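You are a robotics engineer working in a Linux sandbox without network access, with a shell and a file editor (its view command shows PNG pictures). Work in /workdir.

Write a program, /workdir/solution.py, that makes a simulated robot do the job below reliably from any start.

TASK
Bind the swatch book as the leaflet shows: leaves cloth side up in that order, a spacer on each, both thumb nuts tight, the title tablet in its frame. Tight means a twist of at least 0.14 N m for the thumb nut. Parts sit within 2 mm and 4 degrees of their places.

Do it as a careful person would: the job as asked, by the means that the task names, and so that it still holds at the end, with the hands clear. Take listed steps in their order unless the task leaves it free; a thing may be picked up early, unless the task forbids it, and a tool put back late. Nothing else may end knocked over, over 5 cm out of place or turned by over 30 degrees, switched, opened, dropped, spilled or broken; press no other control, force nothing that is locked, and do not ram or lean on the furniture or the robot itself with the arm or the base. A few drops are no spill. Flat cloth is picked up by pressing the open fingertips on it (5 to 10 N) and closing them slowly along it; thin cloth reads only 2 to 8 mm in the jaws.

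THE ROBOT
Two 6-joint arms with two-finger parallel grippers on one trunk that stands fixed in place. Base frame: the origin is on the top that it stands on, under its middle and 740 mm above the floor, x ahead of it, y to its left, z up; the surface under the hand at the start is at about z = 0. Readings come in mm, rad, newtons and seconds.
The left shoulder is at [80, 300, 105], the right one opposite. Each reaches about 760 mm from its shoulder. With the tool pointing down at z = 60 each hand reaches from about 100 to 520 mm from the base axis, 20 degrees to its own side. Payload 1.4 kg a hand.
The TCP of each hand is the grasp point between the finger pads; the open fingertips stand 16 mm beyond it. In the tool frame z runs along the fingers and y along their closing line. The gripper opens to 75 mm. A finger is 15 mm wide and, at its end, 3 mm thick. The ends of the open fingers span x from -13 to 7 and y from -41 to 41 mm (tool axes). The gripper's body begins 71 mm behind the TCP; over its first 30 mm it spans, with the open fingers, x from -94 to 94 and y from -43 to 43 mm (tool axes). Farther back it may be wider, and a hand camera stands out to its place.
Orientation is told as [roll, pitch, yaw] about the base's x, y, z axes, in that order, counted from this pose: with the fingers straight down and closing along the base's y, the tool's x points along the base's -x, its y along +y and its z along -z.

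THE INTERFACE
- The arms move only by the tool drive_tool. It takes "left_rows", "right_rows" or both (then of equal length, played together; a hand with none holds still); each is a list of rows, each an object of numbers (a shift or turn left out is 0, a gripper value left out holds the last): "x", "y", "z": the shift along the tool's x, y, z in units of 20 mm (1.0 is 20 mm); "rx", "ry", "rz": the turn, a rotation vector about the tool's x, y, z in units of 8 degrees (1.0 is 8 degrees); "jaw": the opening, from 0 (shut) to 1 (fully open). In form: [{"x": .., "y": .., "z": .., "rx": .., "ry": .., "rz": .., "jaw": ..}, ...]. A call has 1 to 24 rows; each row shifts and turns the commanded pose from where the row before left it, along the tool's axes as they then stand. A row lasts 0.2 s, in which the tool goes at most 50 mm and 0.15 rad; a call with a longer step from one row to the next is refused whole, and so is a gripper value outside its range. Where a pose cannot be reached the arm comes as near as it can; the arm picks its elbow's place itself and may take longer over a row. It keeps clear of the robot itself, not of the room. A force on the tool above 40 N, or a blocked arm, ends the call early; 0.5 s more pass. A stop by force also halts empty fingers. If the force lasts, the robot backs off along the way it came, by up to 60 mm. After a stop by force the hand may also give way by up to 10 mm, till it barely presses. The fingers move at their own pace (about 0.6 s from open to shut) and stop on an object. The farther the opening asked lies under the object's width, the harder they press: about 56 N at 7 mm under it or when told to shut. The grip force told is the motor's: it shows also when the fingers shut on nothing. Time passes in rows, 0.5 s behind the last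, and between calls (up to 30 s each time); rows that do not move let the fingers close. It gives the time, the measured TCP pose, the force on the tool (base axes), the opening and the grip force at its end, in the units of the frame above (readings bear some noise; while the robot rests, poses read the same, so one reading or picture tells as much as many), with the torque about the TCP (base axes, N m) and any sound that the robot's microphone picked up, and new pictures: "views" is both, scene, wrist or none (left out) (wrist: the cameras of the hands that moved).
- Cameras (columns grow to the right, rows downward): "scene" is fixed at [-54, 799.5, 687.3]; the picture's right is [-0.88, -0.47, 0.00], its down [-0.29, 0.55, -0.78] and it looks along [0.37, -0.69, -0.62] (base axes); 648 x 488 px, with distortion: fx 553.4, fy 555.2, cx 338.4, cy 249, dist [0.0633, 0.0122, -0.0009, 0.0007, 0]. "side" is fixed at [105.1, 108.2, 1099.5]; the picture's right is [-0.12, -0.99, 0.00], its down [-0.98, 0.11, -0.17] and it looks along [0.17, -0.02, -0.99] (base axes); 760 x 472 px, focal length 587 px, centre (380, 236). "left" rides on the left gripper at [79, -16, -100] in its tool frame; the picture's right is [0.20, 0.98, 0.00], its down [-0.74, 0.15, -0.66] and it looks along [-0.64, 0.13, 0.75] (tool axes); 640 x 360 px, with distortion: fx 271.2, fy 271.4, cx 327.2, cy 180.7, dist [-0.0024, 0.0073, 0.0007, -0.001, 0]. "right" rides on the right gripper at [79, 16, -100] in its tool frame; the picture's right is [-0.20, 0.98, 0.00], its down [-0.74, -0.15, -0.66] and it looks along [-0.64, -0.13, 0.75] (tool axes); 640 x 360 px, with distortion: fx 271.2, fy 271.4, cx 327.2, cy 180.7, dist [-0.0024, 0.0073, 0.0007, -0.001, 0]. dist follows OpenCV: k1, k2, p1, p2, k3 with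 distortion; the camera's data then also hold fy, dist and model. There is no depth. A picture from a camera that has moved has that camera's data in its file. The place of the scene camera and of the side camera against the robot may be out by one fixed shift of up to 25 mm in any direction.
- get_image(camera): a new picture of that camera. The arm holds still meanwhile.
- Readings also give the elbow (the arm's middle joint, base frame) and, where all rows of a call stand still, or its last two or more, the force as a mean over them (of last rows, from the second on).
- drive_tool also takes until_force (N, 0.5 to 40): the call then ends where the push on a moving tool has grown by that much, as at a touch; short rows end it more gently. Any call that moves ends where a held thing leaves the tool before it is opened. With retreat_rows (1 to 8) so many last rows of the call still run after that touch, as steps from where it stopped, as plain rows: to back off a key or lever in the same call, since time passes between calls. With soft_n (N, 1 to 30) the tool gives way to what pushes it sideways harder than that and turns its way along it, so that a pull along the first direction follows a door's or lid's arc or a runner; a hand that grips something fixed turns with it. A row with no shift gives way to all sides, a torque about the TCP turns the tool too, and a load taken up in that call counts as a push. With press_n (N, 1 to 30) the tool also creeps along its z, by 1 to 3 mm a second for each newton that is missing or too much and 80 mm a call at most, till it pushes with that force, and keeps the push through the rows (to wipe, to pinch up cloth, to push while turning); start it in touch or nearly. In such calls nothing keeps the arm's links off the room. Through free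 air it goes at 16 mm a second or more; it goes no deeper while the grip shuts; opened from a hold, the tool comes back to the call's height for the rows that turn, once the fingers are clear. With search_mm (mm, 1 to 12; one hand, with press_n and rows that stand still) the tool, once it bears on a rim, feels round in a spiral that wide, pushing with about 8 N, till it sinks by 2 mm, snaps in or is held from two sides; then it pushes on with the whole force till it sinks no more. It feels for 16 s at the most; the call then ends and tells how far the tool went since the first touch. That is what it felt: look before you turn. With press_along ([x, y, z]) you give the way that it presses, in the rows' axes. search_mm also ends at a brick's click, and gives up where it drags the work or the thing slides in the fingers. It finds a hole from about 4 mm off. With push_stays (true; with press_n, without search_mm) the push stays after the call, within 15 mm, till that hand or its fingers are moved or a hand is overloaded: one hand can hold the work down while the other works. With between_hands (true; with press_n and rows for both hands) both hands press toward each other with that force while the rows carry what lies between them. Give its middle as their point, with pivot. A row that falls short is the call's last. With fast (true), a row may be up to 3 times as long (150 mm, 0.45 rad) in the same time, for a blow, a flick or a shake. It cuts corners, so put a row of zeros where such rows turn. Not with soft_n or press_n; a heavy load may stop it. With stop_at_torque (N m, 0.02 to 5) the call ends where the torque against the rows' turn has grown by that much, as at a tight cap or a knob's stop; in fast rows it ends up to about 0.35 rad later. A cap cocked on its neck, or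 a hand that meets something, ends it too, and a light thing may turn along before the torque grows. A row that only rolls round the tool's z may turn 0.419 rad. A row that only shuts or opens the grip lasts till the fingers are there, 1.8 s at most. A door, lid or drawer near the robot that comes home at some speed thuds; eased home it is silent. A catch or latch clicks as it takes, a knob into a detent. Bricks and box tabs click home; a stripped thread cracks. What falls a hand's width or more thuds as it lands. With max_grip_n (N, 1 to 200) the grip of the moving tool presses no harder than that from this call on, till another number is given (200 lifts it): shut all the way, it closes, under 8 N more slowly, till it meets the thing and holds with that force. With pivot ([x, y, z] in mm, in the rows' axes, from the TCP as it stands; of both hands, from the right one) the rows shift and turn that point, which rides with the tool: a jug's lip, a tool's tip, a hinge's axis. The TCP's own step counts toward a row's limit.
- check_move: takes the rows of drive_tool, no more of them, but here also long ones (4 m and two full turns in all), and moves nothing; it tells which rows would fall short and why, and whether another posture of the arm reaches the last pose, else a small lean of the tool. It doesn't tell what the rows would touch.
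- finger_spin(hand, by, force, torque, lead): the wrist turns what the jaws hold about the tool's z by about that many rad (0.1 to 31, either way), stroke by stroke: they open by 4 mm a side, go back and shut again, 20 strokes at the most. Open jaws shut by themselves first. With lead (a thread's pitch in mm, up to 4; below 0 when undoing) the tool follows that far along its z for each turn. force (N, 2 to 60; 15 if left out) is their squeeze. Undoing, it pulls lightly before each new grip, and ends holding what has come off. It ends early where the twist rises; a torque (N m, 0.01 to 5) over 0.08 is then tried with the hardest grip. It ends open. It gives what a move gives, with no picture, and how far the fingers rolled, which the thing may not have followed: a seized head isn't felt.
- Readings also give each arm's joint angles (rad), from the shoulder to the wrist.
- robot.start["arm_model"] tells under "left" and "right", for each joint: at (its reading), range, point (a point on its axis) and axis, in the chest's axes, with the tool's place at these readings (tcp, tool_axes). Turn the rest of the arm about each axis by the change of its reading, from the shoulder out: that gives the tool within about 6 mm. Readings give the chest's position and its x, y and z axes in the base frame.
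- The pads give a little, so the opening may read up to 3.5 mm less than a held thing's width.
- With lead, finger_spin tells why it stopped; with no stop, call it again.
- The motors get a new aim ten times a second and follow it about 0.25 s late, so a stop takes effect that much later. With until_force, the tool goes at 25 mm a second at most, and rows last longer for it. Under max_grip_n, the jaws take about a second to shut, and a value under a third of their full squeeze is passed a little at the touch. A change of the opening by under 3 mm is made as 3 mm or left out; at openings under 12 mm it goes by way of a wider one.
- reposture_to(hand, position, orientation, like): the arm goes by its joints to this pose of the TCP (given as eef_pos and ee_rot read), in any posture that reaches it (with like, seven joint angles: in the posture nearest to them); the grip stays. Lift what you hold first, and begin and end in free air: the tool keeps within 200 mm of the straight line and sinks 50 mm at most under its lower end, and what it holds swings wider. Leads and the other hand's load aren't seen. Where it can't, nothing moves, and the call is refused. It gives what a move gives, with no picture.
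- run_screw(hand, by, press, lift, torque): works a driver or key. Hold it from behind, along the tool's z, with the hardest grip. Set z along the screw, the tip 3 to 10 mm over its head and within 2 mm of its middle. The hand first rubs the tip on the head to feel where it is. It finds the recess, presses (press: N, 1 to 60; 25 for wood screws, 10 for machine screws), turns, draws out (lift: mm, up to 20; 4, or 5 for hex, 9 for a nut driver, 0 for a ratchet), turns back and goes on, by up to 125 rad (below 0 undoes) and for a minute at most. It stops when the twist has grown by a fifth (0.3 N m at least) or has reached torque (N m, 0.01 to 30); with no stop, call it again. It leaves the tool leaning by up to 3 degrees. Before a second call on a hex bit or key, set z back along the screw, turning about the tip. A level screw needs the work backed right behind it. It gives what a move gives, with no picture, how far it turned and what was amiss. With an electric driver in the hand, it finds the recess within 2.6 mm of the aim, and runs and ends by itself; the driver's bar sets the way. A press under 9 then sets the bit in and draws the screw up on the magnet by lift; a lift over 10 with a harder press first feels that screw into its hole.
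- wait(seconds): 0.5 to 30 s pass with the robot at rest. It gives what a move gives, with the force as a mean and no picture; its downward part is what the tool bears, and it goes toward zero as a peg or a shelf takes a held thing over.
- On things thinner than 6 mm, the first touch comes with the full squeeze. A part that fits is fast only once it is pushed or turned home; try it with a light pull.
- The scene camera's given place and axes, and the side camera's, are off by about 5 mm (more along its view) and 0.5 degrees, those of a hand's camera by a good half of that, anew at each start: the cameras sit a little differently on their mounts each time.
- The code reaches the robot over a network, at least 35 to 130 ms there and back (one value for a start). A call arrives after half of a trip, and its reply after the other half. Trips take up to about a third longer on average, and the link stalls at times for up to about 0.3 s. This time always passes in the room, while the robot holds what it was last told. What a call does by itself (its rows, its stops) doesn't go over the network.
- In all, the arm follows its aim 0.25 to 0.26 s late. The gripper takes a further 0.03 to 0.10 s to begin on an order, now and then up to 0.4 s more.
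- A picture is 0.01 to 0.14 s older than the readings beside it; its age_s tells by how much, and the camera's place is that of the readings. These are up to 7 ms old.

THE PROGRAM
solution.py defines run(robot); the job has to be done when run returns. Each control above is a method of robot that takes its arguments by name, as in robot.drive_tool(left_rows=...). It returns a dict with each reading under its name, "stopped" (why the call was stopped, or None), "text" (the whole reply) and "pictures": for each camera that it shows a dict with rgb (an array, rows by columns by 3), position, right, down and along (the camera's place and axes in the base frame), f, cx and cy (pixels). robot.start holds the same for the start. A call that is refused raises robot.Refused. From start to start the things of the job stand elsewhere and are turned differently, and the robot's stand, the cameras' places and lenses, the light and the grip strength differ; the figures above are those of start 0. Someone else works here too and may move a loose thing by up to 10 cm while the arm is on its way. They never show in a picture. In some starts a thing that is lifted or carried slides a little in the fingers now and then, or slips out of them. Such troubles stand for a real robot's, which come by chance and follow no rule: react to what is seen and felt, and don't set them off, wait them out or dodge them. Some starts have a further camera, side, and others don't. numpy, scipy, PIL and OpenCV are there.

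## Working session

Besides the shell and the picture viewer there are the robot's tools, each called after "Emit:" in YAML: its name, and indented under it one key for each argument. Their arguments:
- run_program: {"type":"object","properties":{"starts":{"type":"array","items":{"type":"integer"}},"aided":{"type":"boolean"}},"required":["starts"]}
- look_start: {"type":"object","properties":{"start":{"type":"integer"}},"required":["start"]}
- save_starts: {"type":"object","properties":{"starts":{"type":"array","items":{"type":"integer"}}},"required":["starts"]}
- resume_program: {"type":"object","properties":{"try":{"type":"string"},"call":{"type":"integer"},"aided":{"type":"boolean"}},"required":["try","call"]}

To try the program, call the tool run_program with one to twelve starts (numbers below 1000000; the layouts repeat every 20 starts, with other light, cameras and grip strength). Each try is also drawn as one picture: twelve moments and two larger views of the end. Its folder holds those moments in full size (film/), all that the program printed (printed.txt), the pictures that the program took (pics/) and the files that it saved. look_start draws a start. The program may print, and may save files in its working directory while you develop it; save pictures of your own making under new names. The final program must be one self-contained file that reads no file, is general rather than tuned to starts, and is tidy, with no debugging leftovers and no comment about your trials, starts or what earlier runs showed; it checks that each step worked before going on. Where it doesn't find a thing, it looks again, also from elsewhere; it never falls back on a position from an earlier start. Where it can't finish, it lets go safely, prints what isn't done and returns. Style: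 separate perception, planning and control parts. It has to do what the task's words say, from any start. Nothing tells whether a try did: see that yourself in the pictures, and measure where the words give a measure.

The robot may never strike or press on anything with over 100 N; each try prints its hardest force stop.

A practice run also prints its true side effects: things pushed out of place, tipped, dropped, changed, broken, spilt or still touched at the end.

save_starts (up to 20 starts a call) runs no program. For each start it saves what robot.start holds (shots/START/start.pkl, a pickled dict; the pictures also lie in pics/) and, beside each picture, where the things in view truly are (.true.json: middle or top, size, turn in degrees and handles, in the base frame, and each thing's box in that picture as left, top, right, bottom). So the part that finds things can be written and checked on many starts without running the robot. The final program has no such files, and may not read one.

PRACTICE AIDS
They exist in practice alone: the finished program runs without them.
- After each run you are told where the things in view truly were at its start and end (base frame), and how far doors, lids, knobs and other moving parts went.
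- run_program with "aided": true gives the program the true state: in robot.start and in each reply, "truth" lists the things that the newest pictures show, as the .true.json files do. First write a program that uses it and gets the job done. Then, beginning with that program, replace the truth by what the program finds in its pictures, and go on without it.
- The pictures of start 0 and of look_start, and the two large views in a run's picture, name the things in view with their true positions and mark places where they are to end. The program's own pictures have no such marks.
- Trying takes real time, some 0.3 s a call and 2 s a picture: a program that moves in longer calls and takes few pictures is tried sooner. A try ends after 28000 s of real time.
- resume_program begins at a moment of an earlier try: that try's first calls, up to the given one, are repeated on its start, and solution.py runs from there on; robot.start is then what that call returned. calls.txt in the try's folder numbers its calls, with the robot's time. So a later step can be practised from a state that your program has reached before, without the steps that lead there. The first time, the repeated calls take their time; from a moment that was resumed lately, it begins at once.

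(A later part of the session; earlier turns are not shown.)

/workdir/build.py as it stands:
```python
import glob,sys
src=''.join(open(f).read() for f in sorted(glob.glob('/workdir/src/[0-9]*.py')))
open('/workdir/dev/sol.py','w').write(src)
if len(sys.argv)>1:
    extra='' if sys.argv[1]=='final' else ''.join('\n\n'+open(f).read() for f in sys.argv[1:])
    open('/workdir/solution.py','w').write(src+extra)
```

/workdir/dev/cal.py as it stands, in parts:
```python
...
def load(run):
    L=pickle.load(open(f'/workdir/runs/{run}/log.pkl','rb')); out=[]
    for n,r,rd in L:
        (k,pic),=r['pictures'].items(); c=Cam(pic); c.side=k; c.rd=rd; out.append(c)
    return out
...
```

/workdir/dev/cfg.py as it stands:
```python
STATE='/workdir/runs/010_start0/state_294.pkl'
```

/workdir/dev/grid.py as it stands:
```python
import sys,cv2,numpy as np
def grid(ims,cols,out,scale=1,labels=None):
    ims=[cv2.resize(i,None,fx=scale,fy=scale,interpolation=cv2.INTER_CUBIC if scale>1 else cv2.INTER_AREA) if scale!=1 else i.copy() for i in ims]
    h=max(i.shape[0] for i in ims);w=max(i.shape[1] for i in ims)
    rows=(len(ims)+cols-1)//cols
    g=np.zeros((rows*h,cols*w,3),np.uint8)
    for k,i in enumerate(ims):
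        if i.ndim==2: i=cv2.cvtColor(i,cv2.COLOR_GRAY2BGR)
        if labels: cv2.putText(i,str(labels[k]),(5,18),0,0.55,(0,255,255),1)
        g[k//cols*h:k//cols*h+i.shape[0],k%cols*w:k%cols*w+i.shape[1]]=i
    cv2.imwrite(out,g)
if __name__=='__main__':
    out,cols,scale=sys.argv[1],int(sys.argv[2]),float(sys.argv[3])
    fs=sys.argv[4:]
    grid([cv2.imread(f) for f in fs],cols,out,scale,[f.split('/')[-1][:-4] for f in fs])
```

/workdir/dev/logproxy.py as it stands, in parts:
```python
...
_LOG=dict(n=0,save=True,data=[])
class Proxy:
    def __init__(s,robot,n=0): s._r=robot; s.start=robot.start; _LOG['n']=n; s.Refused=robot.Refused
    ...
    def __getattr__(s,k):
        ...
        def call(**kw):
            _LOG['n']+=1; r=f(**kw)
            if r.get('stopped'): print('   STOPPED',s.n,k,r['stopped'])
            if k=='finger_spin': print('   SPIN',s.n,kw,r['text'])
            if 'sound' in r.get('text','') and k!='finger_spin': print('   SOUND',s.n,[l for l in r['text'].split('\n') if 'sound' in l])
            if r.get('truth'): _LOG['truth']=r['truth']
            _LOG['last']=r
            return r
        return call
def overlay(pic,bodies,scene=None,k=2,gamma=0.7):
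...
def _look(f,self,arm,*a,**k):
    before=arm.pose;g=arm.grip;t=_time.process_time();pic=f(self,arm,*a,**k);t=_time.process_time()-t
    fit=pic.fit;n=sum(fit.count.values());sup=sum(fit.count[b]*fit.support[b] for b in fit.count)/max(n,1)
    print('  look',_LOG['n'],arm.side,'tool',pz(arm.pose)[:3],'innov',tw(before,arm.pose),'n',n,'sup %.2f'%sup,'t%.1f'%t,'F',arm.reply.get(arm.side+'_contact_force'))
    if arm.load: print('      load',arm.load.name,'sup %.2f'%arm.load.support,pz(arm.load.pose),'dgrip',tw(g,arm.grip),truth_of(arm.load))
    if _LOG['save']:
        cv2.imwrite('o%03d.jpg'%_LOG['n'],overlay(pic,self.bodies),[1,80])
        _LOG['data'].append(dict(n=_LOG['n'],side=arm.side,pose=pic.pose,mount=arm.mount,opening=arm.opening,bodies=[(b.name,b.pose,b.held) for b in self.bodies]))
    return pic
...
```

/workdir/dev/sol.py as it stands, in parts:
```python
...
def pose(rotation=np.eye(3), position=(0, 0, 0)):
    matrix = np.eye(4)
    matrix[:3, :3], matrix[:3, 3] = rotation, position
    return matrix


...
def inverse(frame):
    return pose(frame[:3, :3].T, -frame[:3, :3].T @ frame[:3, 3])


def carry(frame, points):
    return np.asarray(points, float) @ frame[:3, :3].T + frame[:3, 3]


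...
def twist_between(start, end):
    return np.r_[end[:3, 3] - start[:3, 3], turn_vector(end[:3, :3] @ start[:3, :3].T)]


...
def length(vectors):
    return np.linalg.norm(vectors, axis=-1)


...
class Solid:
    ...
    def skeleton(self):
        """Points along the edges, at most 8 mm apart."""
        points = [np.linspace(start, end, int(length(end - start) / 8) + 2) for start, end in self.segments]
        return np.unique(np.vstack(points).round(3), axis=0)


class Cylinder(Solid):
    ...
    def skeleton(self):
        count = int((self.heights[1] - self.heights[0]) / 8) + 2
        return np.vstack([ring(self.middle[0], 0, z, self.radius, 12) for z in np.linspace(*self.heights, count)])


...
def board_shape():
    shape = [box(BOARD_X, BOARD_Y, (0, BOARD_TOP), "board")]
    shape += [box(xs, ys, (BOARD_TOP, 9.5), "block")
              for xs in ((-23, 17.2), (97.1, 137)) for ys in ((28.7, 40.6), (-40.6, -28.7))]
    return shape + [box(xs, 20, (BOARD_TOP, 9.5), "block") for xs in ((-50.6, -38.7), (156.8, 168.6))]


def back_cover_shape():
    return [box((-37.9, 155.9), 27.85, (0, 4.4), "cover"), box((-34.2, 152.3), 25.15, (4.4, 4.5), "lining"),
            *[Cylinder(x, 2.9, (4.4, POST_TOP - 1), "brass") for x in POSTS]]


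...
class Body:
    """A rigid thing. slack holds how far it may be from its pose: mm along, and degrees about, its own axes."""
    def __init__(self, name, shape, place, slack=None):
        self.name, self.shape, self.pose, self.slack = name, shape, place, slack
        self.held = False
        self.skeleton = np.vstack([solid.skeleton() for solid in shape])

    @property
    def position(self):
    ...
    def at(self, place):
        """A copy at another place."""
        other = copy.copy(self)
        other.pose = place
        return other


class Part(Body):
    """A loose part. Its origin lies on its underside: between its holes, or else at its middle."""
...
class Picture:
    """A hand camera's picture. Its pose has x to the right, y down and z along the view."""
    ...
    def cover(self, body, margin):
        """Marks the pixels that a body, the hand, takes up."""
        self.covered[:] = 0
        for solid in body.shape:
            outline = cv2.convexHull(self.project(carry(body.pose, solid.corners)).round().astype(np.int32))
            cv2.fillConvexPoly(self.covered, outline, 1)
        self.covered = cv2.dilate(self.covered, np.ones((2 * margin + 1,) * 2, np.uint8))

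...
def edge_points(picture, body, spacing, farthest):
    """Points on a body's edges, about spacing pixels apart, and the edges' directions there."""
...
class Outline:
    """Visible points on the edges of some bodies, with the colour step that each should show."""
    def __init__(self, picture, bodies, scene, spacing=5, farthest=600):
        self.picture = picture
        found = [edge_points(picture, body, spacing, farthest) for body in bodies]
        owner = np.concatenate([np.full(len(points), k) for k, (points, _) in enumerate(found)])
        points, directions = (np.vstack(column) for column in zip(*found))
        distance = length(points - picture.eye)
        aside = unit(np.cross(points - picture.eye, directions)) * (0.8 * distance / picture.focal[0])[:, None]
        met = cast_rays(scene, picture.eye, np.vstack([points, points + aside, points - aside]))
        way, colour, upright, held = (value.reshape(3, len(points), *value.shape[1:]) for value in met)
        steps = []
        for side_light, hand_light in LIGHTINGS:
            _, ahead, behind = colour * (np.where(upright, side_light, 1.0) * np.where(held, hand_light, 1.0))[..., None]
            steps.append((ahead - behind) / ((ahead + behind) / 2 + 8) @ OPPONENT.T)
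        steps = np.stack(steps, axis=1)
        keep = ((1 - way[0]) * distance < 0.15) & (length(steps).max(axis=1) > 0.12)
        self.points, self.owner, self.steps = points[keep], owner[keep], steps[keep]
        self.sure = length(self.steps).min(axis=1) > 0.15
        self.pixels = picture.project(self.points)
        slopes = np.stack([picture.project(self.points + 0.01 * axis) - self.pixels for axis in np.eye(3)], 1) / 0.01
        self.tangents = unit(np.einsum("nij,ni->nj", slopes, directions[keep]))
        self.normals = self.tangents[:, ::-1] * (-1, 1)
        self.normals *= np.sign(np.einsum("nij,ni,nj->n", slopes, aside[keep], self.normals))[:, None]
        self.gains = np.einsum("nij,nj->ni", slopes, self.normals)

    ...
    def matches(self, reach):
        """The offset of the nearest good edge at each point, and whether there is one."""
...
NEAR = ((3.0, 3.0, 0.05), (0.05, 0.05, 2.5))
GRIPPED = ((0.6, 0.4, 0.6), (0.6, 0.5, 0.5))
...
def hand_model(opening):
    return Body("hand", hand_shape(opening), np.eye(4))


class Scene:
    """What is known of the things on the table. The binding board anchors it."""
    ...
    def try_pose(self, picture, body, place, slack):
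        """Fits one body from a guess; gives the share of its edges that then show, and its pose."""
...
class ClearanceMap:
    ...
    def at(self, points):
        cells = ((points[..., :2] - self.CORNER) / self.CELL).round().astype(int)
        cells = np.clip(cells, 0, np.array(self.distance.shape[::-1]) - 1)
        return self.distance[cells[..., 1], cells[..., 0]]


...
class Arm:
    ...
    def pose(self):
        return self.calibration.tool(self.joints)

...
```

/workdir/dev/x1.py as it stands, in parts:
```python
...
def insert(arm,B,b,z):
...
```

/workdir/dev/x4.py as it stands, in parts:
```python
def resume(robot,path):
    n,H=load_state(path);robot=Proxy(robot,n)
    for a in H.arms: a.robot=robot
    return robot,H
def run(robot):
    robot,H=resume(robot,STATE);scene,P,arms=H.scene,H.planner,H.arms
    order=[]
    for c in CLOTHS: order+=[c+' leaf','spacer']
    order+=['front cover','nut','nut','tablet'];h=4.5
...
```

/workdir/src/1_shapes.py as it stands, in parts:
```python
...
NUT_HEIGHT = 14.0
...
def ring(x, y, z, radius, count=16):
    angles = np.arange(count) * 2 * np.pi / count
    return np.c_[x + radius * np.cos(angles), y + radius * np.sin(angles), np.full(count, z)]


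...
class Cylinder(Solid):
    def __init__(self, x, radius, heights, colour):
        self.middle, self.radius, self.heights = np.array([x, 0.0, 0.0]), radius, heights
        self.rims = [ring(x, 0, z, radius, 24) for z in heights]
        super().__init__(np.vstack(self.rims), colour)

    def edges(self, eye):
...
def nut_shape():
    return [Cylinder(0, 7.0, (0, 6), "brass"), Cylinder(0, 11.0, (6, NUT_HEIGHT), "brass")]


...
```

View /workdir/v/a.png

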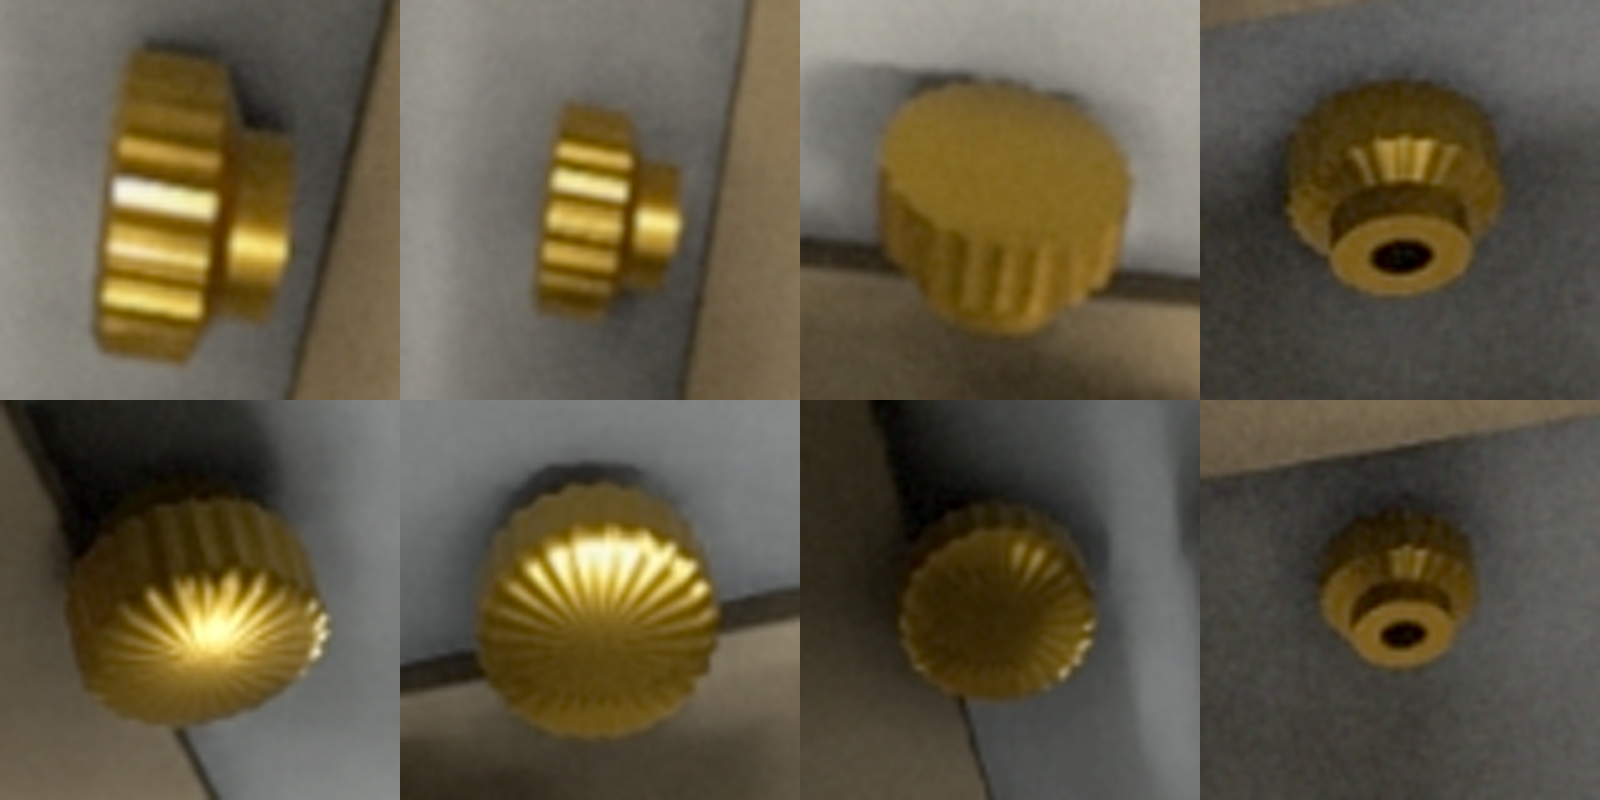

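```bash
cd /workdir && df -h . | tail -1 && cat runs/013_start0/pics/$(ls runs/013_start0/pics | grep left.json | tail -1) && python - <<'E'
p='dev/logproxy.py';s=open(p).read()
s=s.replace("            _LOG['last']=r\n","            _LOG['last']=r\n            if k=='get_image': _LOG['k']=_LOG.get('k',-1)+1\n")
s=s.replace("dict(n=_LOG['n'],side","dict(n=_LOG['n'],k=_LOG['k'],side")
open(p,'w').write(s)
open('dev/util.py','a').write('''
import glob,json
def body_named(name,place,held=False):
    if name=='board': b=Body(name,board_shape(),place)
    elif name=='back cover': b=Body(name,back_cover_shape(),place,((0.3, 0.3, 0.05), (0.05, 0.05, 0.15)))
    elif name.endswith('leaf'): b=Part('leaf',place,name.split()[0])
    else: b=Part(name,place)
    b.held=held;return b
def load_run(run,skip=0):
    D=pickle.load(open(f'/workdir/runs/{run}/data.pkl','rb'));fs=sorted(f for f in glob.glob(f'/workdir/runs/{run}/pics/*.png') if '/000_' not in f and f.endswith(('left.png','right.png')))
    for i,d in enumerate(D): d['file']=fs[d.get('k',i+skip)]
    return {d['n']:d for d in D}
def raw(f):
    data=json.load(open(f[:-3]+'json'));data['rgb']=cv2.imread(f)[...,::-1];return data
def restore(d):
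    pic=Picture(raw(d['file']),d['pose']);pic.cover(hand_model(round(d['opening'])).at(d['pose']@inverse(d['mount'])),3)
    sc=Scene();B=[body_named(*b) for b in d['bodies']];sc.board,sc.back_cover,sc.parts=B[0],B[1],B[2:]
    return pic,sc
''')
p='src/2_edges.py';s=open(p).read()
s=s.replace("""        found = [edge_points(picture, body, spacing, farthest) for body in bodies]""","""        found = [edge_points(picture, body, spacing * min(1.0, body.size / 60), farthest) for body in bodies]""")
open(p,'w').write(s)
p='src/1_shapes.py';s=open(p).read()
s=s.replace("""        self.skeleton = np.vstack([solid.skeleton() for solid in shape])
""","""        self.skeleton = np.vstack([solid.skeleton() for solid in shape])
        self.size = np.ptp(self.skeleton, axis=0).max()
""")
open(p,'w').write(s)
E
python build.py; cd dev; cat > n1.py <<'E'
from util import *
import sol
D=load_run('013_start0')
def residuals(n,shape):
    pic,sc=restore(D[n]);out=[]
    for b in sc.parts:
        if b.kind=='nut' and length(b.position-pic.eye)<260:
            b.shape=shape
            s,p=sc.try_pose(pic,b,b.pose,GRIPPED if b.held else ((1,1,.05),(.05,.05,.01)));b.pose=p
            o=Outline(pic,[b],sc.bodies)
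            if len(o.points)<15: continue
            off,f=o.matches(2.0);loc=carry(inverse(b.pose),o.points)
            out.append((s,loc[f],(off*np.sign(np.einsum('ni,ni->n',o.gains@b.pose[:3,:3],loc-[0,0,10])))[f],p,len(o.points)))
    return out
for r,z0,z1 in ((11,6,14),(10.5,6,14),(10.5,5.8,13.6),(10.5,5.5,13.8),(10.3,5.5,13.8),(10.7,5.5,13.8),(10.5,5,13.8)):
    shape=[Cylinder(0,6.5,(0,4.5),'brass'),Cylinder(0,r,(z0,z1),'brass')]
    R=[x for n in list(D)[::3]+[471,473,477] for x in residuals(n,shape)]
    loc=np.vstack([x[1] for x in R]);off=np.concatenate([x[2] for x in R])
    print(r,z0,z1,'sup',np.mean([x[0] for x in R]).round(3),len(R),'top',off[loc[:,2]>13].mean().round(2),'low',off[(loc[:,2]<6.1)&(loc[:,2]>4.9)].mean().round(2),'collar',off[loc[:,2]<4.9].mean().round(2),[(round(x[0],2),x[4]) for x in R[-4:]])
E
python n1.py
```

```text
/dev/vda        252G  1.9G   80G   3% /
{"position": [316.2, 102.5, 141.0], "right": [-0.1856, 0.9804, 0.0662], "down": [0.7716, 0.1036, 0.6276], "along": [0.6084, 0.1676, -0.7758], "f": 271.2, "cx": 327.2, "cy": 180.7, "fy": 271.4, "dist": [-0.0024, 0.0073, 0.0007, -0.001, 0], "model": "radial", "age_s": 0.129}11 6 14 sup 0.216 12 top 0.06 low 0.1 collar 0.1 [(np.float64(0.15), 42), (np.float64(0.36), 42), (np.float64(0.15), 42), (np.float64(0.04), 18)]
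10.5 6 14 sup 0.222 12 top 0.05 low 0.42 collar 0.02 [(np.float64(0.12), 41), (np.float64(0.39), 42), (np.float64(0.12), 41), (np.float64(0.04), 20)]
10.5 5.8 13.6 sup 0.231 12 top 0.06 low 0.28 collar 0.06 [(np.float64(0.12), 41), (np.float64(0.38), 41), (np.float64(0.12), 41), (np.float64(0.04), 20)]
10.5 5.5 13.8 sup 0.256 12 top 0.12 low 0.38 collar 0.02 [(np.float64(0.15), 42), (np.float64(0.39), 42), (np.float64(0.15), 42), (np.float64(0.04), 20)]
10.3 5.5 13.8 sup 0.253 12 top 0.03 low 0.4 collar 0.04 [(np.float64(0.15), 42), (np.float64(0.39), 42), (np.float64(0.15), 42), (np.float64(0.04), 21)]
10.7 5.5 13.8 sup 0.235 12 top 0.04 low 0.34 collar 0.06 [(np.float64(0.12), 42), (np.float64(0.42), 42), (np.float64(0.12), 42), (np.float64(0.04), 19)]
10.5 5 13.8 sup 0.24 12 top 0.15 low 0.32 collar -0.06 [(np.float64(0.18), 42), (np.float64(0.36), 42), (np.float64(0.18), 42), (np.float64(0.08), 21)]
```

```bash
cd /workdir/dev; python - <<'E'
from util import *
D=load_run('013_start0');print(len(D),list(D));print([f[-13:] for f in sorted(glob.glob('/workdir/runs/013_start0/pics/*.png'))])
E
```

```text
41 [299, 301, 309, 312, 317, 325, 329, 334, 336, 342, 345, 348, 352, 356, 362, 365, 370, 375, 381, 388, 390, 396, 399, 403, 410, 414, 419, 421, 427, 431, 436, 441, 443, 449, 452, 456, 463, 467, 471, 473, 477]
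['/334_left.png', '/339_left.png', '/341_left.png', '/349_left.png', '/353_left.png', '/358_left.png', '/366_left.png', '/370_left.png', '/376_left.png', '/378_left.png', '/384_left.png', '/388_left.png', '/391_left.png', '/395_left.png', '/399_left.png', '406_right.png', '409_right.png', '414_right.png', '419_right.png', '426_right.png', '/433_left.png', '/435_left.png', '/442_left.png', '/445_left.png', '/449_left.png', '/456_left.png', '/460_left.png', '/466_left.png', '/468_left.png', '/474_left.png', '/478_left.png', '/483_left.png', '/489_left.png', '/491_left.png', '/497_left.png', '/500_left.png', '/504_left.png', '/512_left.png', '/516_left.png', '/520_left.png', '/522_left.png', '/526_left.png']
```

```bash
cd /workdir/dev; python - <<'E'
s=open('util.py').read()
s=s.replace("    for i,d in enumerate(D): d['file']=fs[d.get('k',i+skip)]","    for i,d in enumerate(D): d.setdefault('k',i)\n    skip=1 if not os.path.exists(f'/workdir/runs/{run}/pics/000_scene.png') else 0\n    for d in D: d['file']=fs[d['k']+skip]").replace("import glob,json","import glob,json,os")
open('util.py','w').write(s)
E
python n1.py
```

```text
11 6 14 sup 0.768 12 top -0.17 low -0.2 collar -0.34 [(np.float64(0.75), 41), (np.float64(0.82), 41), (np.float64(0.75), 41), (np.float64(0.36), 19)]
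10.5 6 14 sup 0.758 12 top 0.29 low 0.11 collar -0.26 [(np.float64(0.69), 41), (np.float64(0.52), 42), (np.float64(0.69), 41), (np.float64(0.4), 20)]
10.5 5.8 13.6 sup 0.731 12 top 0.33 low 0.1 collar -0.1 [(np.float64(0.62), 41), (np.float64(0.56), 41), (np.float64(0.62), 41), (np.float64(0.4), 20)]
10.5 5.5 13.8 sup 0.745 12 top 0.31 low 0.16 collar -0.15 [(np.float64(0.67), 42), (np.float64(0.58), 42), (np.float64(0.67), 42), (np.float64(0.44), 20)]
10.3 5.5 13.8 sup 0.67 12 top 0.51 low 0.12 collar -0.12 [(np.float64(0.55), 42), (np.float64(0.45), 42), (np.float64(0.55), 42), (np.float64(0.36), 21)]
10.7 5.5 13.8 sup 0.781 12 top 0.14 low -0.03 collar -0.21 [(np.float64(0.76), 42), (np.float64(0.7), 42), (np.float64(0.76), 42), (np.float64(0.48), 19)]
10.5 5 13.8 sup 0.699 12 top 0.31 low -0.09 collar -0.14 [(np.float64(0.67), 42), (np.float64(0.55), 42), (np.float64(0.67), 42), (np.float64(0.44), 20)]
```

```bash
cd /workdir; python - <<'E'
p='src/1_shapes.py';s=open(p).read()
s=s.replace("""        self.rims = [ring(x, 0, z, radius, 24) for z in heights]
        super().__init__(np.vstack(self.rims), colour)
""","""        self.rims = [ring(x, 0, z, radius, max(24, int(5 * radius))) for z in heights]
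        super().__init__(np.vstack([ring(x, 0, z, radius, 24) for z in heights]), colour)
""")
s=s.replace("""    return [Cylinder(0, 7.0, (0, 6), "brass"), Cylinder(0, 11.0, (6, NUT_HEIGHT), "brass")]""","""    return [Cylinder(0, 6.4, (0, 5.7), "brass"), Cylinder(0, 10.8, (5.7, NUT_HEIGHT), "brass")]""")
open(p,'w').write(s)
p='dev/x4.py';s=open(p).read()
s=s.replace("    for a in H.arms: a.robot=robot\n","""    for a in H.arms: a.robot=robot
    def fresh(b):
        if isinstance(b,Part): n=Part(b.kind,b.pose,b.cloth);b.__dict__={**n.__dict__,**b.__dict__,'shape':n.shape,'skeleton':n.skeleton}
        else: b.size=np.ptp(b.skeleton,axis=0).max()
    for b in H.scene.bodies+H.scene.fixtures: fresh(b)
""")
open(p,'w').write(s)
E
python build.py; cd dev; python - <<'E'
from util import *
D=load_run('013_start0')
for n in (471,473,477):
    pic,sc=restore(D[n])
    for b in sc.parts:
        if b.kind=='nut' and length(b.position-pic.eye)<200: s,p=sc.try_pose(pic,b,b.pose,GRIPPED if b.held else NEAR);print(n,s,twist_between(b.pose,p))
E
cd ..; echo "STATE='/workdir/runs/013_start0/state_467.pkl'" > dev/cfg.py; python build.py dev/logproxy.py dev/x4.py dev/cfg.py; sed -n '1,2p;465,468p' runs/013_start0/calls.txt; tail -2 runs/013_start0/calls.txt
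```

```text
471 0.7230769230769231 [-0.13  0.01 -0.   -0.    0.   -0.  ]
473 0.6923076923076923 [-0.42 -0.51 -0.   -0.    0.   -0.  ]
477 0.9333333333333333 [-0.05  0.19 -0.35 -0.    0.    0.  ]
1 1.1 s drive_tool
2 1.2 s get_image
465 578.7 s drive_tool
466 580.1 s drive_tool
467 580.2 s get_image
468 585.8 s drive_tool
476 594.9 s drive_tool
477 595.0 s get_image
```

Emit:
resume_program:
  try: "013_start0"
  call: 467
  aided: true

```text
start 0: the program ran to its end; ended at 903 s after 127 calls; force stops 0; side effects: none; picture: runs/014_start0/film.png
truly, at the start (base frame, mm): red swatch leaf middle [410.0, -215.0, 17.0], turned 0.0 degrees; card spacer middle [255.0, 470.0, 16.0], turned -90.0 degrees; yellow swatch leaf middle [410.0, 305.0, 17.0], turned 0.0 degrees; card spacer middle [255.0, 360.0, 16.0], turned -90.0 degrees; green swatch leaf middle [410.0, -305.0, 17.0], turned 0.0 degrees; card spacer middle [255.0, 250.0, 16.0], turned -90.0 degrees; blue swatch leaf middle [410.0, 485.0, 17.0], turned 0.0 degrees; card spacer middle [255.0, -180.0, 16.0], turned -90.0 degrees; purple swatch leaf middle [410.0, 395.0, 17.0], turned 0.0 degrees; card spacer middle [255.0, -290.0, 16.0], turned -90.0 degrees; front cover middle [412.0, -125.0, 18.0], turned 0.0 degrees; title tablet middle [455.0, 170.0, 17.0], turned -90.0 degrees; thumb nut middle [472.0, 90.0, 13.0], turned 7.0 degrees; thumb nut middle [391.0, 118.0, 13.0], turned 172.0 degrees; binding board middle [370.0, 90.0, 7.0], turned -90.0 degrees; back cover middle [330.0, 88.0, 28.0], turned -90.0 degrees
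truly, at the end (base frame, mm): red swatch leaf middle [331.0, 91.0, 13.0], turned -90.0 degrees; card spacer middle [331.0, 148.0, 14.0], turned 90.0 degrees; yellow swatch leaf middle [331.0, 91.0, 18.0], turned -90.0 degrees; card spacer middle [331.0, 148.0, 19.0], turned -90.0 degrees; green swatch leaf middle [330.0, 91.0, 23.0], turned -90.0 degrees; card spacer middle [331.0, 148.0, 25.0], turned -90.0 degrees; blue swatch leaf middle [331.0, 91.0, 29.0], turned -90.0 degrees; card spacer middle [331.0, 148.0, 30.0], turned -90.0 degrees; purple swatch leaf middle [331.0, 91.0, 34.0], turned -90.0 degrees; card spacer middle [331.0, 148.0, 35.0], turned -90.0 degrees; front cover middle [332.0, 89.0, 41.0], turned -89.0 degrees; title tablet middle [328.0, 47.0, 45.0], turned -90.0 degrees; thumb nut middle [314.0, 116.0, 49.0], turned 29.0 degrees; thumb nut middle [331.0, 172.0, 55.0], turned 32.0 degrees; back cover middle [331.0, 89.0, 28.0], turned -90.0 degrees; binding board middle [370.0, 90.0, 7.0], turned -90.0 degrees
 n 1385 sup 0.84 t1.0 F [1.1, -0.5, 0.7]
      measure tablet sup 1.00 [455.2 170.8  14.    0.   -0.  -89.7] d [ 0.09  0.09  0.   -0.   -0.    0.15] mid [455.2 170.8  16.5] TRUE [455.0, 170.0, 17.0] yaw -90.0 tilt 0
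      jaws 572 21.0 32.6
  look 574 left tool [454.7 171.9  45.4] innov [ 0.29  0.3  -0.22  0.08  0.04 -0.01] n 1337 sup 0.86 t1.1 F [0.1, 0.2, -1.0]
      load tablet sup 1.00 [454.7 171.6  29.1  -0.4   0.1 -89.3] dgrip [-1.15 -0.45 -0.51 -0.17 -0.2  -0.12] mid [454.8 171.6  31.6] TRUE [455.0, 171.0, 31.0] yaw -90.0 tilt 1
574 == seat left tablet t 872.9
  look 577 left tool [332.2  45.5  88.9] innov [ 0.11  0.03 -0.89  0.21  0.02 -0.09] n 283 sup 0.91 t0.5 F [3.6, -3.2, 0.4]
      load tablet sup 1.00 [332.2  45.2  72.5   0.3   0.  -90.2] dgrip [ 0.04 -0.09  0.02 -0.11  0.06  0.14] mid [332.2  45.2  75. ] TRUE [332.0, 45.0, 75.0] yaw -91.0 tilt 0
  look 580 left tool [329.5  47.6  67.2] innov [ 0.46  0.87 -0.27  0.12  0.    0.01] n 337 sup 0.90 t0.5 F [0.8, -1.1, -0.3]
      load tablet sup 1.00 [329.6  47.4  50.9   0.3  -0.  -90.3] dgrip [-0.05 -0.01 -0.03 -0.07 -0.15  0.18] mid [329.6  47.4  53.4] TRUE [330.0, 48.0, 54.0] yaw -90.0 tilt 0
        ease start [ 0.03 -0.86  7.16 -0.29 -0.54 -0.07]
        ease 582 3 [-0.91  0.31  5.37 -0.05  0.03  0.01] [0.4, 0.7, 1.0]
        ease 583 3 [-0.69  0.1   3.78 -0.06 -0.08  0.01] [-1.0, 1.8, 0.0]
        ease 584 3 [-0.99  0.29  2.3   0.23  0.26  0.03] [-2.1, 1.7, -0.6]
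        ease 585 3 [-0.43  0.33  1.96  0.    0.15  0.13] [3.0, -3.1, 4.9]
        ease 586 10 [-0.39  0.4   1.89 -0.11  0.03  0.13] [0.5, -1.2, 3.7]
        ease 587 10 [-0.55  0.06  1.83  0.12  0.14 -0.15] [0.5, -0.7, 4.1]
        ease 588 10 [-0.44  0.23  1.86  0.    0.14 -0.1 ] [0.8, -0.1, 3.3]
        ease 589 10 [-0.13  0.34  1.86  0.    0.13 -0.1 ] [-0.6, -0.5, 3.7]
        ease 590 10 [-0.39  0.12  1.87 -0.   -0.08  0.07] [0.9, -2.1, 3.9]
  look 591 left tool [328.6  47.1  61. ] innov [-0.08  0.04  0.11  0.1   0.21 -0.13] n 335 sup 0.81 t0.5 F [0.9, -2.1, 3.9]
      load tablet sup 1.00 [328.2  46.7  44.8  -0.1   0.  -90.3] dgrip [-0.02 -0.06 -0.03 -0.04 -0.08  0.02] mid [328.2  46.7  47.3] TRUE [328.0, 47.0, 47.0] yaw -90.0 tilt 1
  look 594 left tool [329.4  44.5  90.5] innov [-0.06 -0.49 -0.32 -0.03  0.17 -0.06] n 398 sup 0.65 t0.5 F [0.0, 0.0, -1.6]
      measure tablet sup 0.91 [328.8  46.5  42.   -1.6  -0.7 -89.9] d [-0.27 -0.07 -0.2  -0.69  1.62  0.31] mid [328.8  46.6  44.5] TRUE [328.0, 47.0, 45.0] yaw -90.0 tilt 10
```

```bash
cd /workdir; grep -vE "^(left|right|chest)" runs/014_start0/printed.txt | cut -c1-330
```

```text
467 == pick left nut t 580.1
  look 471 left tool [390.4 119.1  67.5] innov [ 0.43  1.11  0.5  -0.24 -0.27  0.07] n 498 sup 0.82 t0.8 F [-8.2, 3.9, -1.8]
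      measure nut sup 0.75 [390.8 117.8   6.   -0.    0.   -0. ] d [-0.18 -0.23 -0.   -0.    0.   -0.  ] mid [390.8 117.8  13. ] TRUE [391.0, 118.0, 13.0] yaw 172.0 tilt 0
  look 474 left tool [390.3 118.8  38.3] innov [-0.3   0.55 -0.01  0.    0.07 -0.01] n 587 sup 0.85 t0.9 F [3.9, -2.0, 0.8]
      measure nut sup 0.85 [390.4 117.9   6.   -0.    0.   -0. ] d [-0.45  0.09 -0.   -0.    0.   -0.  ] mid [390.4 117.9  13. ] TRUE [391.0, 118.0, 13.0] yaw 172.0 tilt 0
      jaws 477 21.0 32.2
  look 479 left tool [389.1 118.6  42.6] innov [ 0.16  0.07 -0.03 -0.08  0.01 -0.  ] n 523 sup 0.83 t1.1 F [0.3, 1.0, -1.8]
      load nut sup 0.83 [390.4 118.4  20.3  -0.2   1.5   0.1] dgrip [-0.72 -0.8   2.03  0.39  1.    0.  ] mid [390.6 118.4  27.3] TRUE [390.0, 119.0, 29.0] yaw 172.0 tilt 1
479 == screw left nut t 597.0
  look 482 left tool [327.8 171.1  95.2] innov [-0.83 -0.02  0.45 -0.07 -0.09 -0.06] n 1020 sup 0.84 t0.9 F [3.6, -1.6, 1.0]
      load nut sup 0.84 [329.6 170.4  73.6  -0.5  -0.7 -25.2] dgrip [ 0.12  0.34 -0.52  0.2  -0.27 -0.01] mid [329.5 170.5  80.6] TRUE [329.0, 170.0, 82.0] yaw 146.0 tilt 1
  look 485 left tool [328.4 172.1  75.4] innov [ 0.29  0.5   0.1  -0.01 -0.01 -0.  ] n 1106 sup 0.85 t0.8 F [-0.7, 0.8, 1.0]
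      load nut sup 0.64 [330.1 171.8  53.7  -0.   -0.1 -25.4] dgrip [ 0.06  0.05 -0.    0.07 -0.05 -0.  ] mid [330.  171.8  60.7] TRUE [330.0, 172.0, 62.0] yaw 146.0 tilt 1
        ease start [-0.42  0.12  6.01 -0.03 -0.03 -0.16]
        ease 487 3 [0.57 0.   4.57 0.11 0.05 0.24] [-1.2, -0.3, -1.0]
        ease 488 3 [ 0.8  -0.73  1.79  0.06 -0.05  0.24] [0.5, 0.0, 0.2]
        ease 489 3 [ 0.97 -0.6  -0.15 -0.13 -0.22 -0.05] [2.5, -0.6, 1.9]
  look 490 left tool [329.6 171.3  68.4] innov [ 0.27  0.53 -0.17 -0.07  0.07 -0.05] n 1235 sup 0.86 t1.0 F [2.5, -0.6, 1.9]
      load nut sup 0.60 [330.4 171.5  46.   -0.1  -0.2 -25.4] dgrip [ 1.07  0.16  0.77  0.03  0.   -0.  ] mid [330.4 171.6  53. ] TRUE [330.0, 172.0, 55.0] yaw 139.0 tilt 0
   SPIN 491 {'hand': 'left', 'by': 20, 'force': 20, 'torque': 0.2, 'lead': 1.25} t: 677.0
fingers rolled: 1.798
strokes: 5
  look 492 left tool [325.5 169.   64.1] innov [-0.1   0.08 -0.07  0.21 -0.09  0.02] n 890 sup 0.76 t0.7 F [0.4, 0.7, 0.7]
      measure nut sup 0.80 [330.3 171.7  47.1   0.4  -0.5 -25.4] d [-0.18  0.17  1.09  0.41 -0.52  0.  ] mid [330.2 171.7  54.1] TRUE [330.0, 172.0, 55.0] yaw 39.0 tilt 0
   SPIN 493 {'hand': 'left', 'by': 20, 'force': 20, 'torque': 0.2, 'lead': 1.25} t: 741.8
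fingers rolled: 0.052
strokes: 3
  look 494 left tool [321.1 165.5  66.1] innov [-0.35 -0.23 -0.04  0.25 -0.17 -0.02] n 986 sup 0.78 t0.7 F [1.0, -0.7, 0.6]
      measure nut sup 0.64 [330.6 171.4  46.7   0.9   0.  -25.4] d [ 0.38 -0.3  -0.41  0.62  0.35  0.01] mid [330.6 171.3  53.7] TRUE [330.0, 172.0, 55.0] yaw 31.0 tilt 0
   STOPPED 495 finger_spin the grip shut on nothing
   SPIN 495 {'hand': 'left', 'by': 20, 'force': 20, 'torque': 0.2, 'lead': 1.25} t: 748.3
fingers rolled: 0.0
strokes: 0
stopped: the grip shut on nothing
  look 496 left tool [315.3 162.7  64.6] innov [-0.24 -0.56 -0.58  0.02  0.07 -0.  ] n 955 sup 0.83 t0.9 F [4.8, -1.6, 0.8]
      measure nut sup 0.24 [330.6 171.4  46.7   0.9   0.  -25.4] d [0. 0. 0. 0. 0. 0.] mid [330.6 171.3  53.7] TRUE [331.0, 172.0, 55.0] yaw 32.0 tilt 0
  look 499 left tool [314.2 163.2  92.8] innov [-0.3  -0.35 -0.22  0.1  -0.05 -0.01] n 1040 sup 0.81 t0.7 F [0.1, 0.6, -1.2]
      measure nut sup 0.40 [330.6 171.4  46.7   0.9   0.  -25.4] d [0. 0. 0. 0. 0. 0.] mid [330.6 171.3  53.7] TRUE [331.0, 172.0, 55.0] yaw 32.0 tilt 0
499 == pick left nut t 752.0
  look 504 left tool [472.6  90.8  70.9] innov [-0.66  0.02  0.19 -0.04  0.12 -0.16] n 250 sup 0.90 t0.2 F [0.0, -0.5, 0.5]
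      measure nut sup 0.62 [471.4  90.1   6.    0.    0.   -0. ] d [-0.56  0.12 -0.    0.    0.   -0.  ] mid [471.4  90.1  13. ] TRUE [472.0, 90.0, 13.0] yaw 7.0 tilt 0
  look 506 left tool [470.4  89.8  42.7] innov [-0.71 -0.28  0.78 -0.2  -0.01 -0.24] n 247 sup 0.91 t0.2 F [-1.1, 1.0, -0.4]
      measure nut sup 0.73 [470.7  88.8   6.    0.    0.   -0. ] d [-0.73 -1.37 -0.01  0.    0.   -0.  ] mid [470.7  88.8  13. ] TRUE [472.0, 90.0, 13.0] yaw 7.0 tilt 0
      jaws 510 20.7 32.7
  look 512 left tool [467.6  90.7  40.9] innov [ 0.12  0.21 -0.19 -0.02  0.   -0.05] n 174 sup 0.98 t0.2 F [-0.4, 1.9, -1.1]
      load nut sup 0.91 [465.5  91.   22.9   1.4  14.9   0. ] dgrip [ 1.56  0.85 -2.4  -1.05 14.13  0.49] mid [467.3  90.8  29.7] TRUE [469.0, 92.0, 28.0] yaw 7.0 tilt 1
512 == put_down left nut t 771.6
  look 516 left tool [223.9   2.9  45.3] innov [ 0.54  0.51 -0.6   0.43 -0.12  0.4 ] n 745 sup 0.73 t0.5 F [-0.3, 1.3, -0.1]
      load nut sup 0.94 [223.1   5.2  29.8  -0.6  -2.8 -89.9] dgrip [ 2.71 -0.77 -4.61  1.09 -3.03 -0.64] mid [223.2   5.5  36.8] TRUE [224.0, 0.0, 34.0] yaw -83.0 tilt 14
  look 522 left tool [228.   -4.9  59.4] innov [-0.04 -0.07 -0.66  0.2  -0.11 -0.17] n 732 sup 0.71 t0.5 F [1.6, -0.7, -1.7]
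      measure nut sup 0.83 [227.  -8.   6.   0.   0. -90.] d [ 1.85 -8.02  0.    0.   -0.    0.  ] mid [227.  -8.  13.] TRUE [227.0, -8.0, 13.0] yaw -84.0 tilt 0
522 == pick left nut t 784.6
  look 527 left tool [226.4  -8.3  66. ] innov [-0.41 -0.72 -0.93  0.04  0.03 -0.09] n 606 sup 0.82 t0.6 F [0.4, -1.4, 0.0]
      measure nut sup 0.67 [226.2  -8.4   6.   -0.    0.  -90. ] d [-0.74 -0.4  -0.    0.    0.    0.  ] mid [226.2  -8.4  13. ] TRUE [227.0, -8.0, 13.0] yaw -84.0 tilt 0
  look 529 left tool [226.7  -9.1  41. ] innov [ 0.44  0.6  -0.81  0.06  0.14 -0.08] n 739 sup 0.88 t0.5 F [1.6, -6.3, 1.2]
      measure nut sup 0.63 [226.9  -8.    6.   -0.    0.  -90. ] d [ 0.68  0.39 -0.01  0.    0.    0.  ] mid [226.9  -8.   13. ] TRUE [227.0, -8.0, 13.0] yaw -84.0 tilt 0
      jaws 533 21.0 33.2
  look 535 left tool [227.2  -7.9  42.3] innov [ 0.21 -0.19 -0.31  0.06  0.1  -0.1 ] n 693 sup 0.90 t0.6 F [-0.6, -0.9, -1.1]
      load nut sup 0.97 [227.2 -12.1  16.7  -2.4  -1.6 -90.1] dgrip [-4.32  0.31  5.43  2.16 -1.95  0.04] mid [227.5 -12.   23.7] TRUE [227.0, -8.0, 29.0] yaw -84.0 tilt 0
535 == screw left nut t 800.0
  look 538 left tool [326.8 120.4  96.3] innov [-0.07  0.11  0.1  -0.13 -0.37  0.03] n 1030 sup 0.85 t1.0 F [0.2, -0.5, -0.9]
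      load nut sup 0.76 [329.1 120.   72.9   0.1   0.1 -33.6] dgrip [ 1.6  -0.21 -2.04 -0.21  0.52  0.01] mid [329.1 120.   79.9] TRUE [328.0, 121.0, 83.0] yaw -28.0 tilt 2
  look 543 left tool [327.2 124.4  77.9] innov [ 0.11  0.53 -0.16 -0.02  0.03  0.06] n 1143 sup 0.87 t1.0 F [-2.8, 1.5, -0.7]
      load nut sup 0.72 [325.7 126.1  59.    1.1   4.2 -33.8] dgrip [ 4.45 -0.21 -4.41 -1.06  4.24  0.14] mid [326.  125.7  66. ] TRUE [328.0, 125.0, 65.0] yaw -28.0 tilt 2
        ease start [ 0.82 -0.02  7.66  0.04 -0.12 -0.01]
        ease 546 3 [-1.22  0.76  4.76  0.07 -0.07 -0.01] [0.9, -1.3, -0.5]
        ease 547 3 [ 0.31  0.    3.95 -0.25 -0.34  0.04] [-0.4, 1.0, -0.7]
        ease 548 2 [ 0.46 -0.2   3.44  0.04  0.09  0.05] [-0.8, 0.5, 0.4]
        ease 549 3 [ 0.46 -0.2   3.34  0.04  0.09  0.05] [1.1, -1.4, 3.5]
        ease 550 10 [ 0.28 -0.49  3.33 -0.22 -0.29  0.04] [-0.3, -0.5, 3.0]
        ease 551 10 [ 0.7   0.23  3.33 -0.21 -0.29  0.04] [3.8, -3.2, 3.0]
        ease 552 10 [-0.11 -0.65  3.28 -0.06 -0.05 -0.13] [1.2, -1.6, 2.7]
  look 553 left tool [330.9 123.   69.5] innov [ 0.48  1.26  0.19 -0.03  0.13  0.1 ] n 1219 sup 0.84 t1.1 F [1.2, -1.6, 2.7]
      load nut sup 0.64 [330.5 123.8  50.5  -0.1   0.2 -33.5] dgrip [-0.11 -0.02  0.02  0.05  0.13 -0.  ] mid [330.5 123.8  57.5] TRUE [333.0, 123.0, 57.0] yaw -27.0 tilt 3
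   STOPPED 554 finger_spin the grip shut on nothing
   SPIN 554 {'hand': 'left', 'by': 20, 'force': 20, 'torque': 0.2, 'lead': 1.25} t: 845.7
fingers rolled: 1.745
strokes: 2
stopped: the grip shut on nothing
  look 555 left tool [326.7 123.3  67.2] innov [-0.8  -0.55  0.05  0.29 -0.09 -0.06] n 932 sup 0.67 t1.0 F [-0.6, -0.8, 0.2]
      measure nut sup 0.52 [330.4 123.9  49.9  -0.1   0.1 -33.5] d [-0.11  0.06 -0.6  -0.02 -0.06  0.  ] mid [330.4 123.9  56.9] TRUE [312.0, 116.0, 49.0] yaw 28.0 tilt 175
   STOPPED 556 finger_spin the jaws are shut, and hold nothing
   SPIN 556 {'hand': 'left', 'by': 20, 'force': 20, 'torque': 0.2, 'lead': 1.25} t: 849.2
fingers rolled: 0.0
strokes: 0
stopped: the jaws are shut, and hold nothing
  look 557 left tool [326.6 123.3  67.2] innov [ 0.08 -0.   -0.03  0.14  0.01 -0.03] n 985 sup 0.67 t1.1 F [-0.1, 0.3, 0.5]
      measure nut sup 0.36 [330.4 123.9  49.9  -0.1   0.1 -33.5] d [0. 0. 0. 0. 0. 0.] mid [330.4 123.9  56.9] TRUE [312.0, 116.0, 49.0] yaw 28.0 tilt 175
   STOPPED 558 finger_spin the jaws are shut, and hold nothing
   SPIN 558 {'hand': 'left', 'by': 20, 'force': 20, 'torque': 0.2, 'lead': 1.25} t: 852.8
fingers rolled: 0.0
strokes: 0
stopped: the jaws are shut, and hold nothing
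  look 559 left tool [326.6 123.2  67.2] innov [ 0.09  0.02 -0.03  0.13  0.   -0.03] n 990 sup 0.69 t1.0 F [-0.2, -0.2, 0.2]
      measure nut sup 0.28 [330.4 123.9  49.9  -0.1   0.1 -33.5] d [0. 0. 0. 0. 0. 0.] mid [330.4 123.9  56.9] TRUE [312.0, 116.0, 49.0] yaw 28.0 tilt 175
  look 562 left tool [325.9 123.8  94.7] innov [-0.06  0.1  -0.19  0.17 -0.02  0.03] n 867 sup 0.73 t0.9 F [-0.1, -0.1, -0.7]
      measure nut sup 0.39 [330.4 123.9  49.9  -0.1   0.1 -33.5] d [0. 0. 0. 0. 0. 0.] mid [330.4 123.9  56.9] TRUE [312.0, 116.0, 49.0] yaw 28.0 tilt 175
562 == pick left tablet t 856.8
  look 566 left tool [454.7 169.9  72. ] innov [-0.13 -0.28  0.87  0.26  0.29  0.15] n 1366 sup 0.80 t1.0 F [0.2, -0.8, 1.8]
      measure tablet sup 0.99 [455.1 170.7  14.    0.   -0.  -89.8] d [ 0.06  0.74  0.   -0.   -0.    0.16] mid [455.1 170.7  16.5] TRUE [455.0, 170.0, 17.0] yaw -90.0 tilt 0
  look 568 left tool [455.4 170.1  45.3] innov [ 0.08  0.16 -0.1   0.07  0.19 -0.  ] n 1385 sup 0.84 t1.0 F [1.1, -0.5, 0.7]
      measure tablet sup 1.00 [455.2 170.8  14.    0.   -0.  -89.7] d [ 0.09  0.09  0.   -0.   -0.    0.15] mid [455.2 170.8  16.5] TRUE [455.0, 170.0, 17.0] yaw -90.0 tilt 0
      jaws 572 21.0 32.6
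  look 574 left tool [454.7 171.9  45.4] innov [ 0.29  0.3  -0.22  0.08  0.04 -0.01] n 1337 sup 0.86 t1.1 F [0.1, 0.2, -1.0]
      load tablet sup 1.00 [454.7 171.6  29.1  -0.4   0.1 -89.3] dgrip [-1.15 -0.45 -0.51 -0.17 -0.2  -0.12] mid [454.8 171.6  31.6] TRUE [455.0, 171.0, 31.0] yaw -90.0 tilt 1
574 == seat left tablet t 872.9
  look 577 left tool [332.2  45.5  88.9] innov [ 0.11  0.03 -0.89  0.21  0.02 -0.09] n 283 sup 0.91 t0.5 F [3.6, -3.2, 0.4]
      load tablet sup 1.00 [332.2  45.2  72.5   0.3   0.  -90.2] dgrip [ 0.04 -0.09  0.02 -0.11  0.06  0.14] mid [332.2  45.2  75. ] TRUE [332.0, 45.0, 75.0] yaw -91.0 tilt 0
  look 580 left tool [329.5  47.6  67.2] innov [ 0.46  0.87 -0.27  0.12  0.    0.01] n 337 sup 0.90 t0.5 F [0.8, -1.1, -0.3]
      load tablet sup 1.00 [329.6  47.4  50.9   0.3  -0.  -90.3] dgrip [-0.05 -0.01 -0.03 -0.07 -0.15  0.18] mid [329.6  47.4  53.4] TRUE [330.0, 48.0, 54.0] yaw -90.0 tilt 0
        ease start [ 0.03 -0.86  7.16 -0.29 -0.54 -0.07]
        ease 582 3 [-0.91  0.31  5.37 -0.05  0.03  0.01] [0.4, 0.7, 1.0]
        ease 583 3 [-0.69  0.1   3.78 -0.06 -0.08  0.01] [-1.0, 1.8, 0.0]
        ease 584 3 [-0.99  0.29  2.3   0.23  0.26  0.03] [-2.1, 1.7, -0.6]
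        ease 585 3 [-0.43  0.33  1.96  0.    0.15  0.13] [3.0, -3.1, 4.9]
        ease 586 10 [-0.39  0.4   1.89 -0.11  0.03  0.13] [0.5, -1.2, 3.7]
        ease 587 10 [-0.55  0.06  1.83  0.12  0.14 -0.15] [0.5, -0.7, 4.1]
        ease 588 10 [-0.44  0.23  1.86  0.    0.14 -0.1 ] [0.8, -0.1, 3.3]
        ease 589 10 [-0.13  0.34  1.86  0.    0.13 -0.1 ] [-0.6, -0.5, 3.7]
        ease 590 10 [-0.39  0.12  1.87 -0.   -0.08  0.07] [0.9, -2.1, 3.9]
  look 591 left tool [328.6  47.1  61. ] innov [-0.08  0.04  0.11  0.1   0.21 -0.13] n 335 sup 0.81 t0.5 F [0.9, -2.1, 3.9]
      load tablet sup 1.00 [328.2  46.7  44.8  -0.1   0.  -90.3] dgrip [-0.02 -0.06 -0.03 -0.04 -0.08  0.02] mid [328.2  46.7  47.3] TRUE [328.0, 47.0, 47.0] yaw -90.0 tilt 1
  look 594 left tool [329.4  44.5  90.5] innov [-0.06 -0.49 -0.32 -0.03  0.17 -0.06] n 398 sup 0.65 t0.5 F [0.0, 0.0, -1.6]
      measure tablet sup 0.91 [328.8  46.5  42.   -1.6  -0.7 -89.9] d [-0.27 -0.07 -0.2  -0.69  1.62  0.31] mid [328.8  46.6  44.5] TRUE [328.0, 47.0, 45.0] yaw -90.0 tilt 10
```

```bash
cd /workdir; grep -A22 "SPIN 491" runs/014_start0/printed.txt | grep -v "^right" | cut -c1-200; grep -A12 "SPIN 493" runs/014_start0/printed.txt | cut -c1-200; python - <<'E'
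import cv2,sys
sys.path.insert(0,'dev')
from grid import grid
ns=(479,485,490,492,494,496,512,516,535,543,553,555)
ims=[cv2.imread(f'runs/014_start0/o{n}.jpg')[190:450,520:820] for n in ns]
grid(ims,4,'v/a.png',1.33,ns)
E
```

```text
   SPIN 491 {'hand': 'left', 'by': 20, 'force': 20, 'torque': 0.2, 'lead': 1.25} t: 677.0
left_eef_pos: [329.4, 175.2, 61.7]
left_ee_rot: [-0.063, 0.014, -2.644]
left_contact_force: [0.4, 0.7, 0.7]
left_mean force: [0.94, -0.02, 0.2]
left_ft_torque: [-0.05, -0.04, -0.03]
left_gripper_width: 75.0
left_grasp_force: 0.2
left_joint angles: [0.588, 0.08, 0.0, 2.0, 1.108, 1.613, -2.054]
left_elbow: [94.1, 277.1, 368.1]
chest position: [-0.1, -0.1, 105.0]
chest axes: [[1.0, 0.0, 0.0], [0.0, 1.0, 0.0], [0.0, 0.0, 1.0]]
fingers rolled: 1.798
strokes: 5
   SPIN 493 {'hand': 'left', 'by': 20, 'force': 20, 'torque': 0.2, 'lead': 1.25} t: 741.8
left_eef_pos: [325.5, 172.2, 63.7]
left_ee_rot: [-0.079, 0.022, -2.674]
left_contact_force: [1.0, -0.7, 0.6]
left_mean force: [1.16, -0.54, 0.51]
left_ft_torque: [0.02, 0.01, 0.01]
left_gripper_width: 75.0
left_grasp_force: 0.0
left_joint angles: [0.613, 0.077, 0.0, 1.998, 1.124, 1.628, -2.058]
left_elbow: [93.0, 277.1, 367.8]
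right_eef_pos: [259.7, -359.7, 154.1]
right_ee_rot: [-0.053, 0.007, -0.271]
right_contact_force: [0.9, 0.0, 0.7]
```

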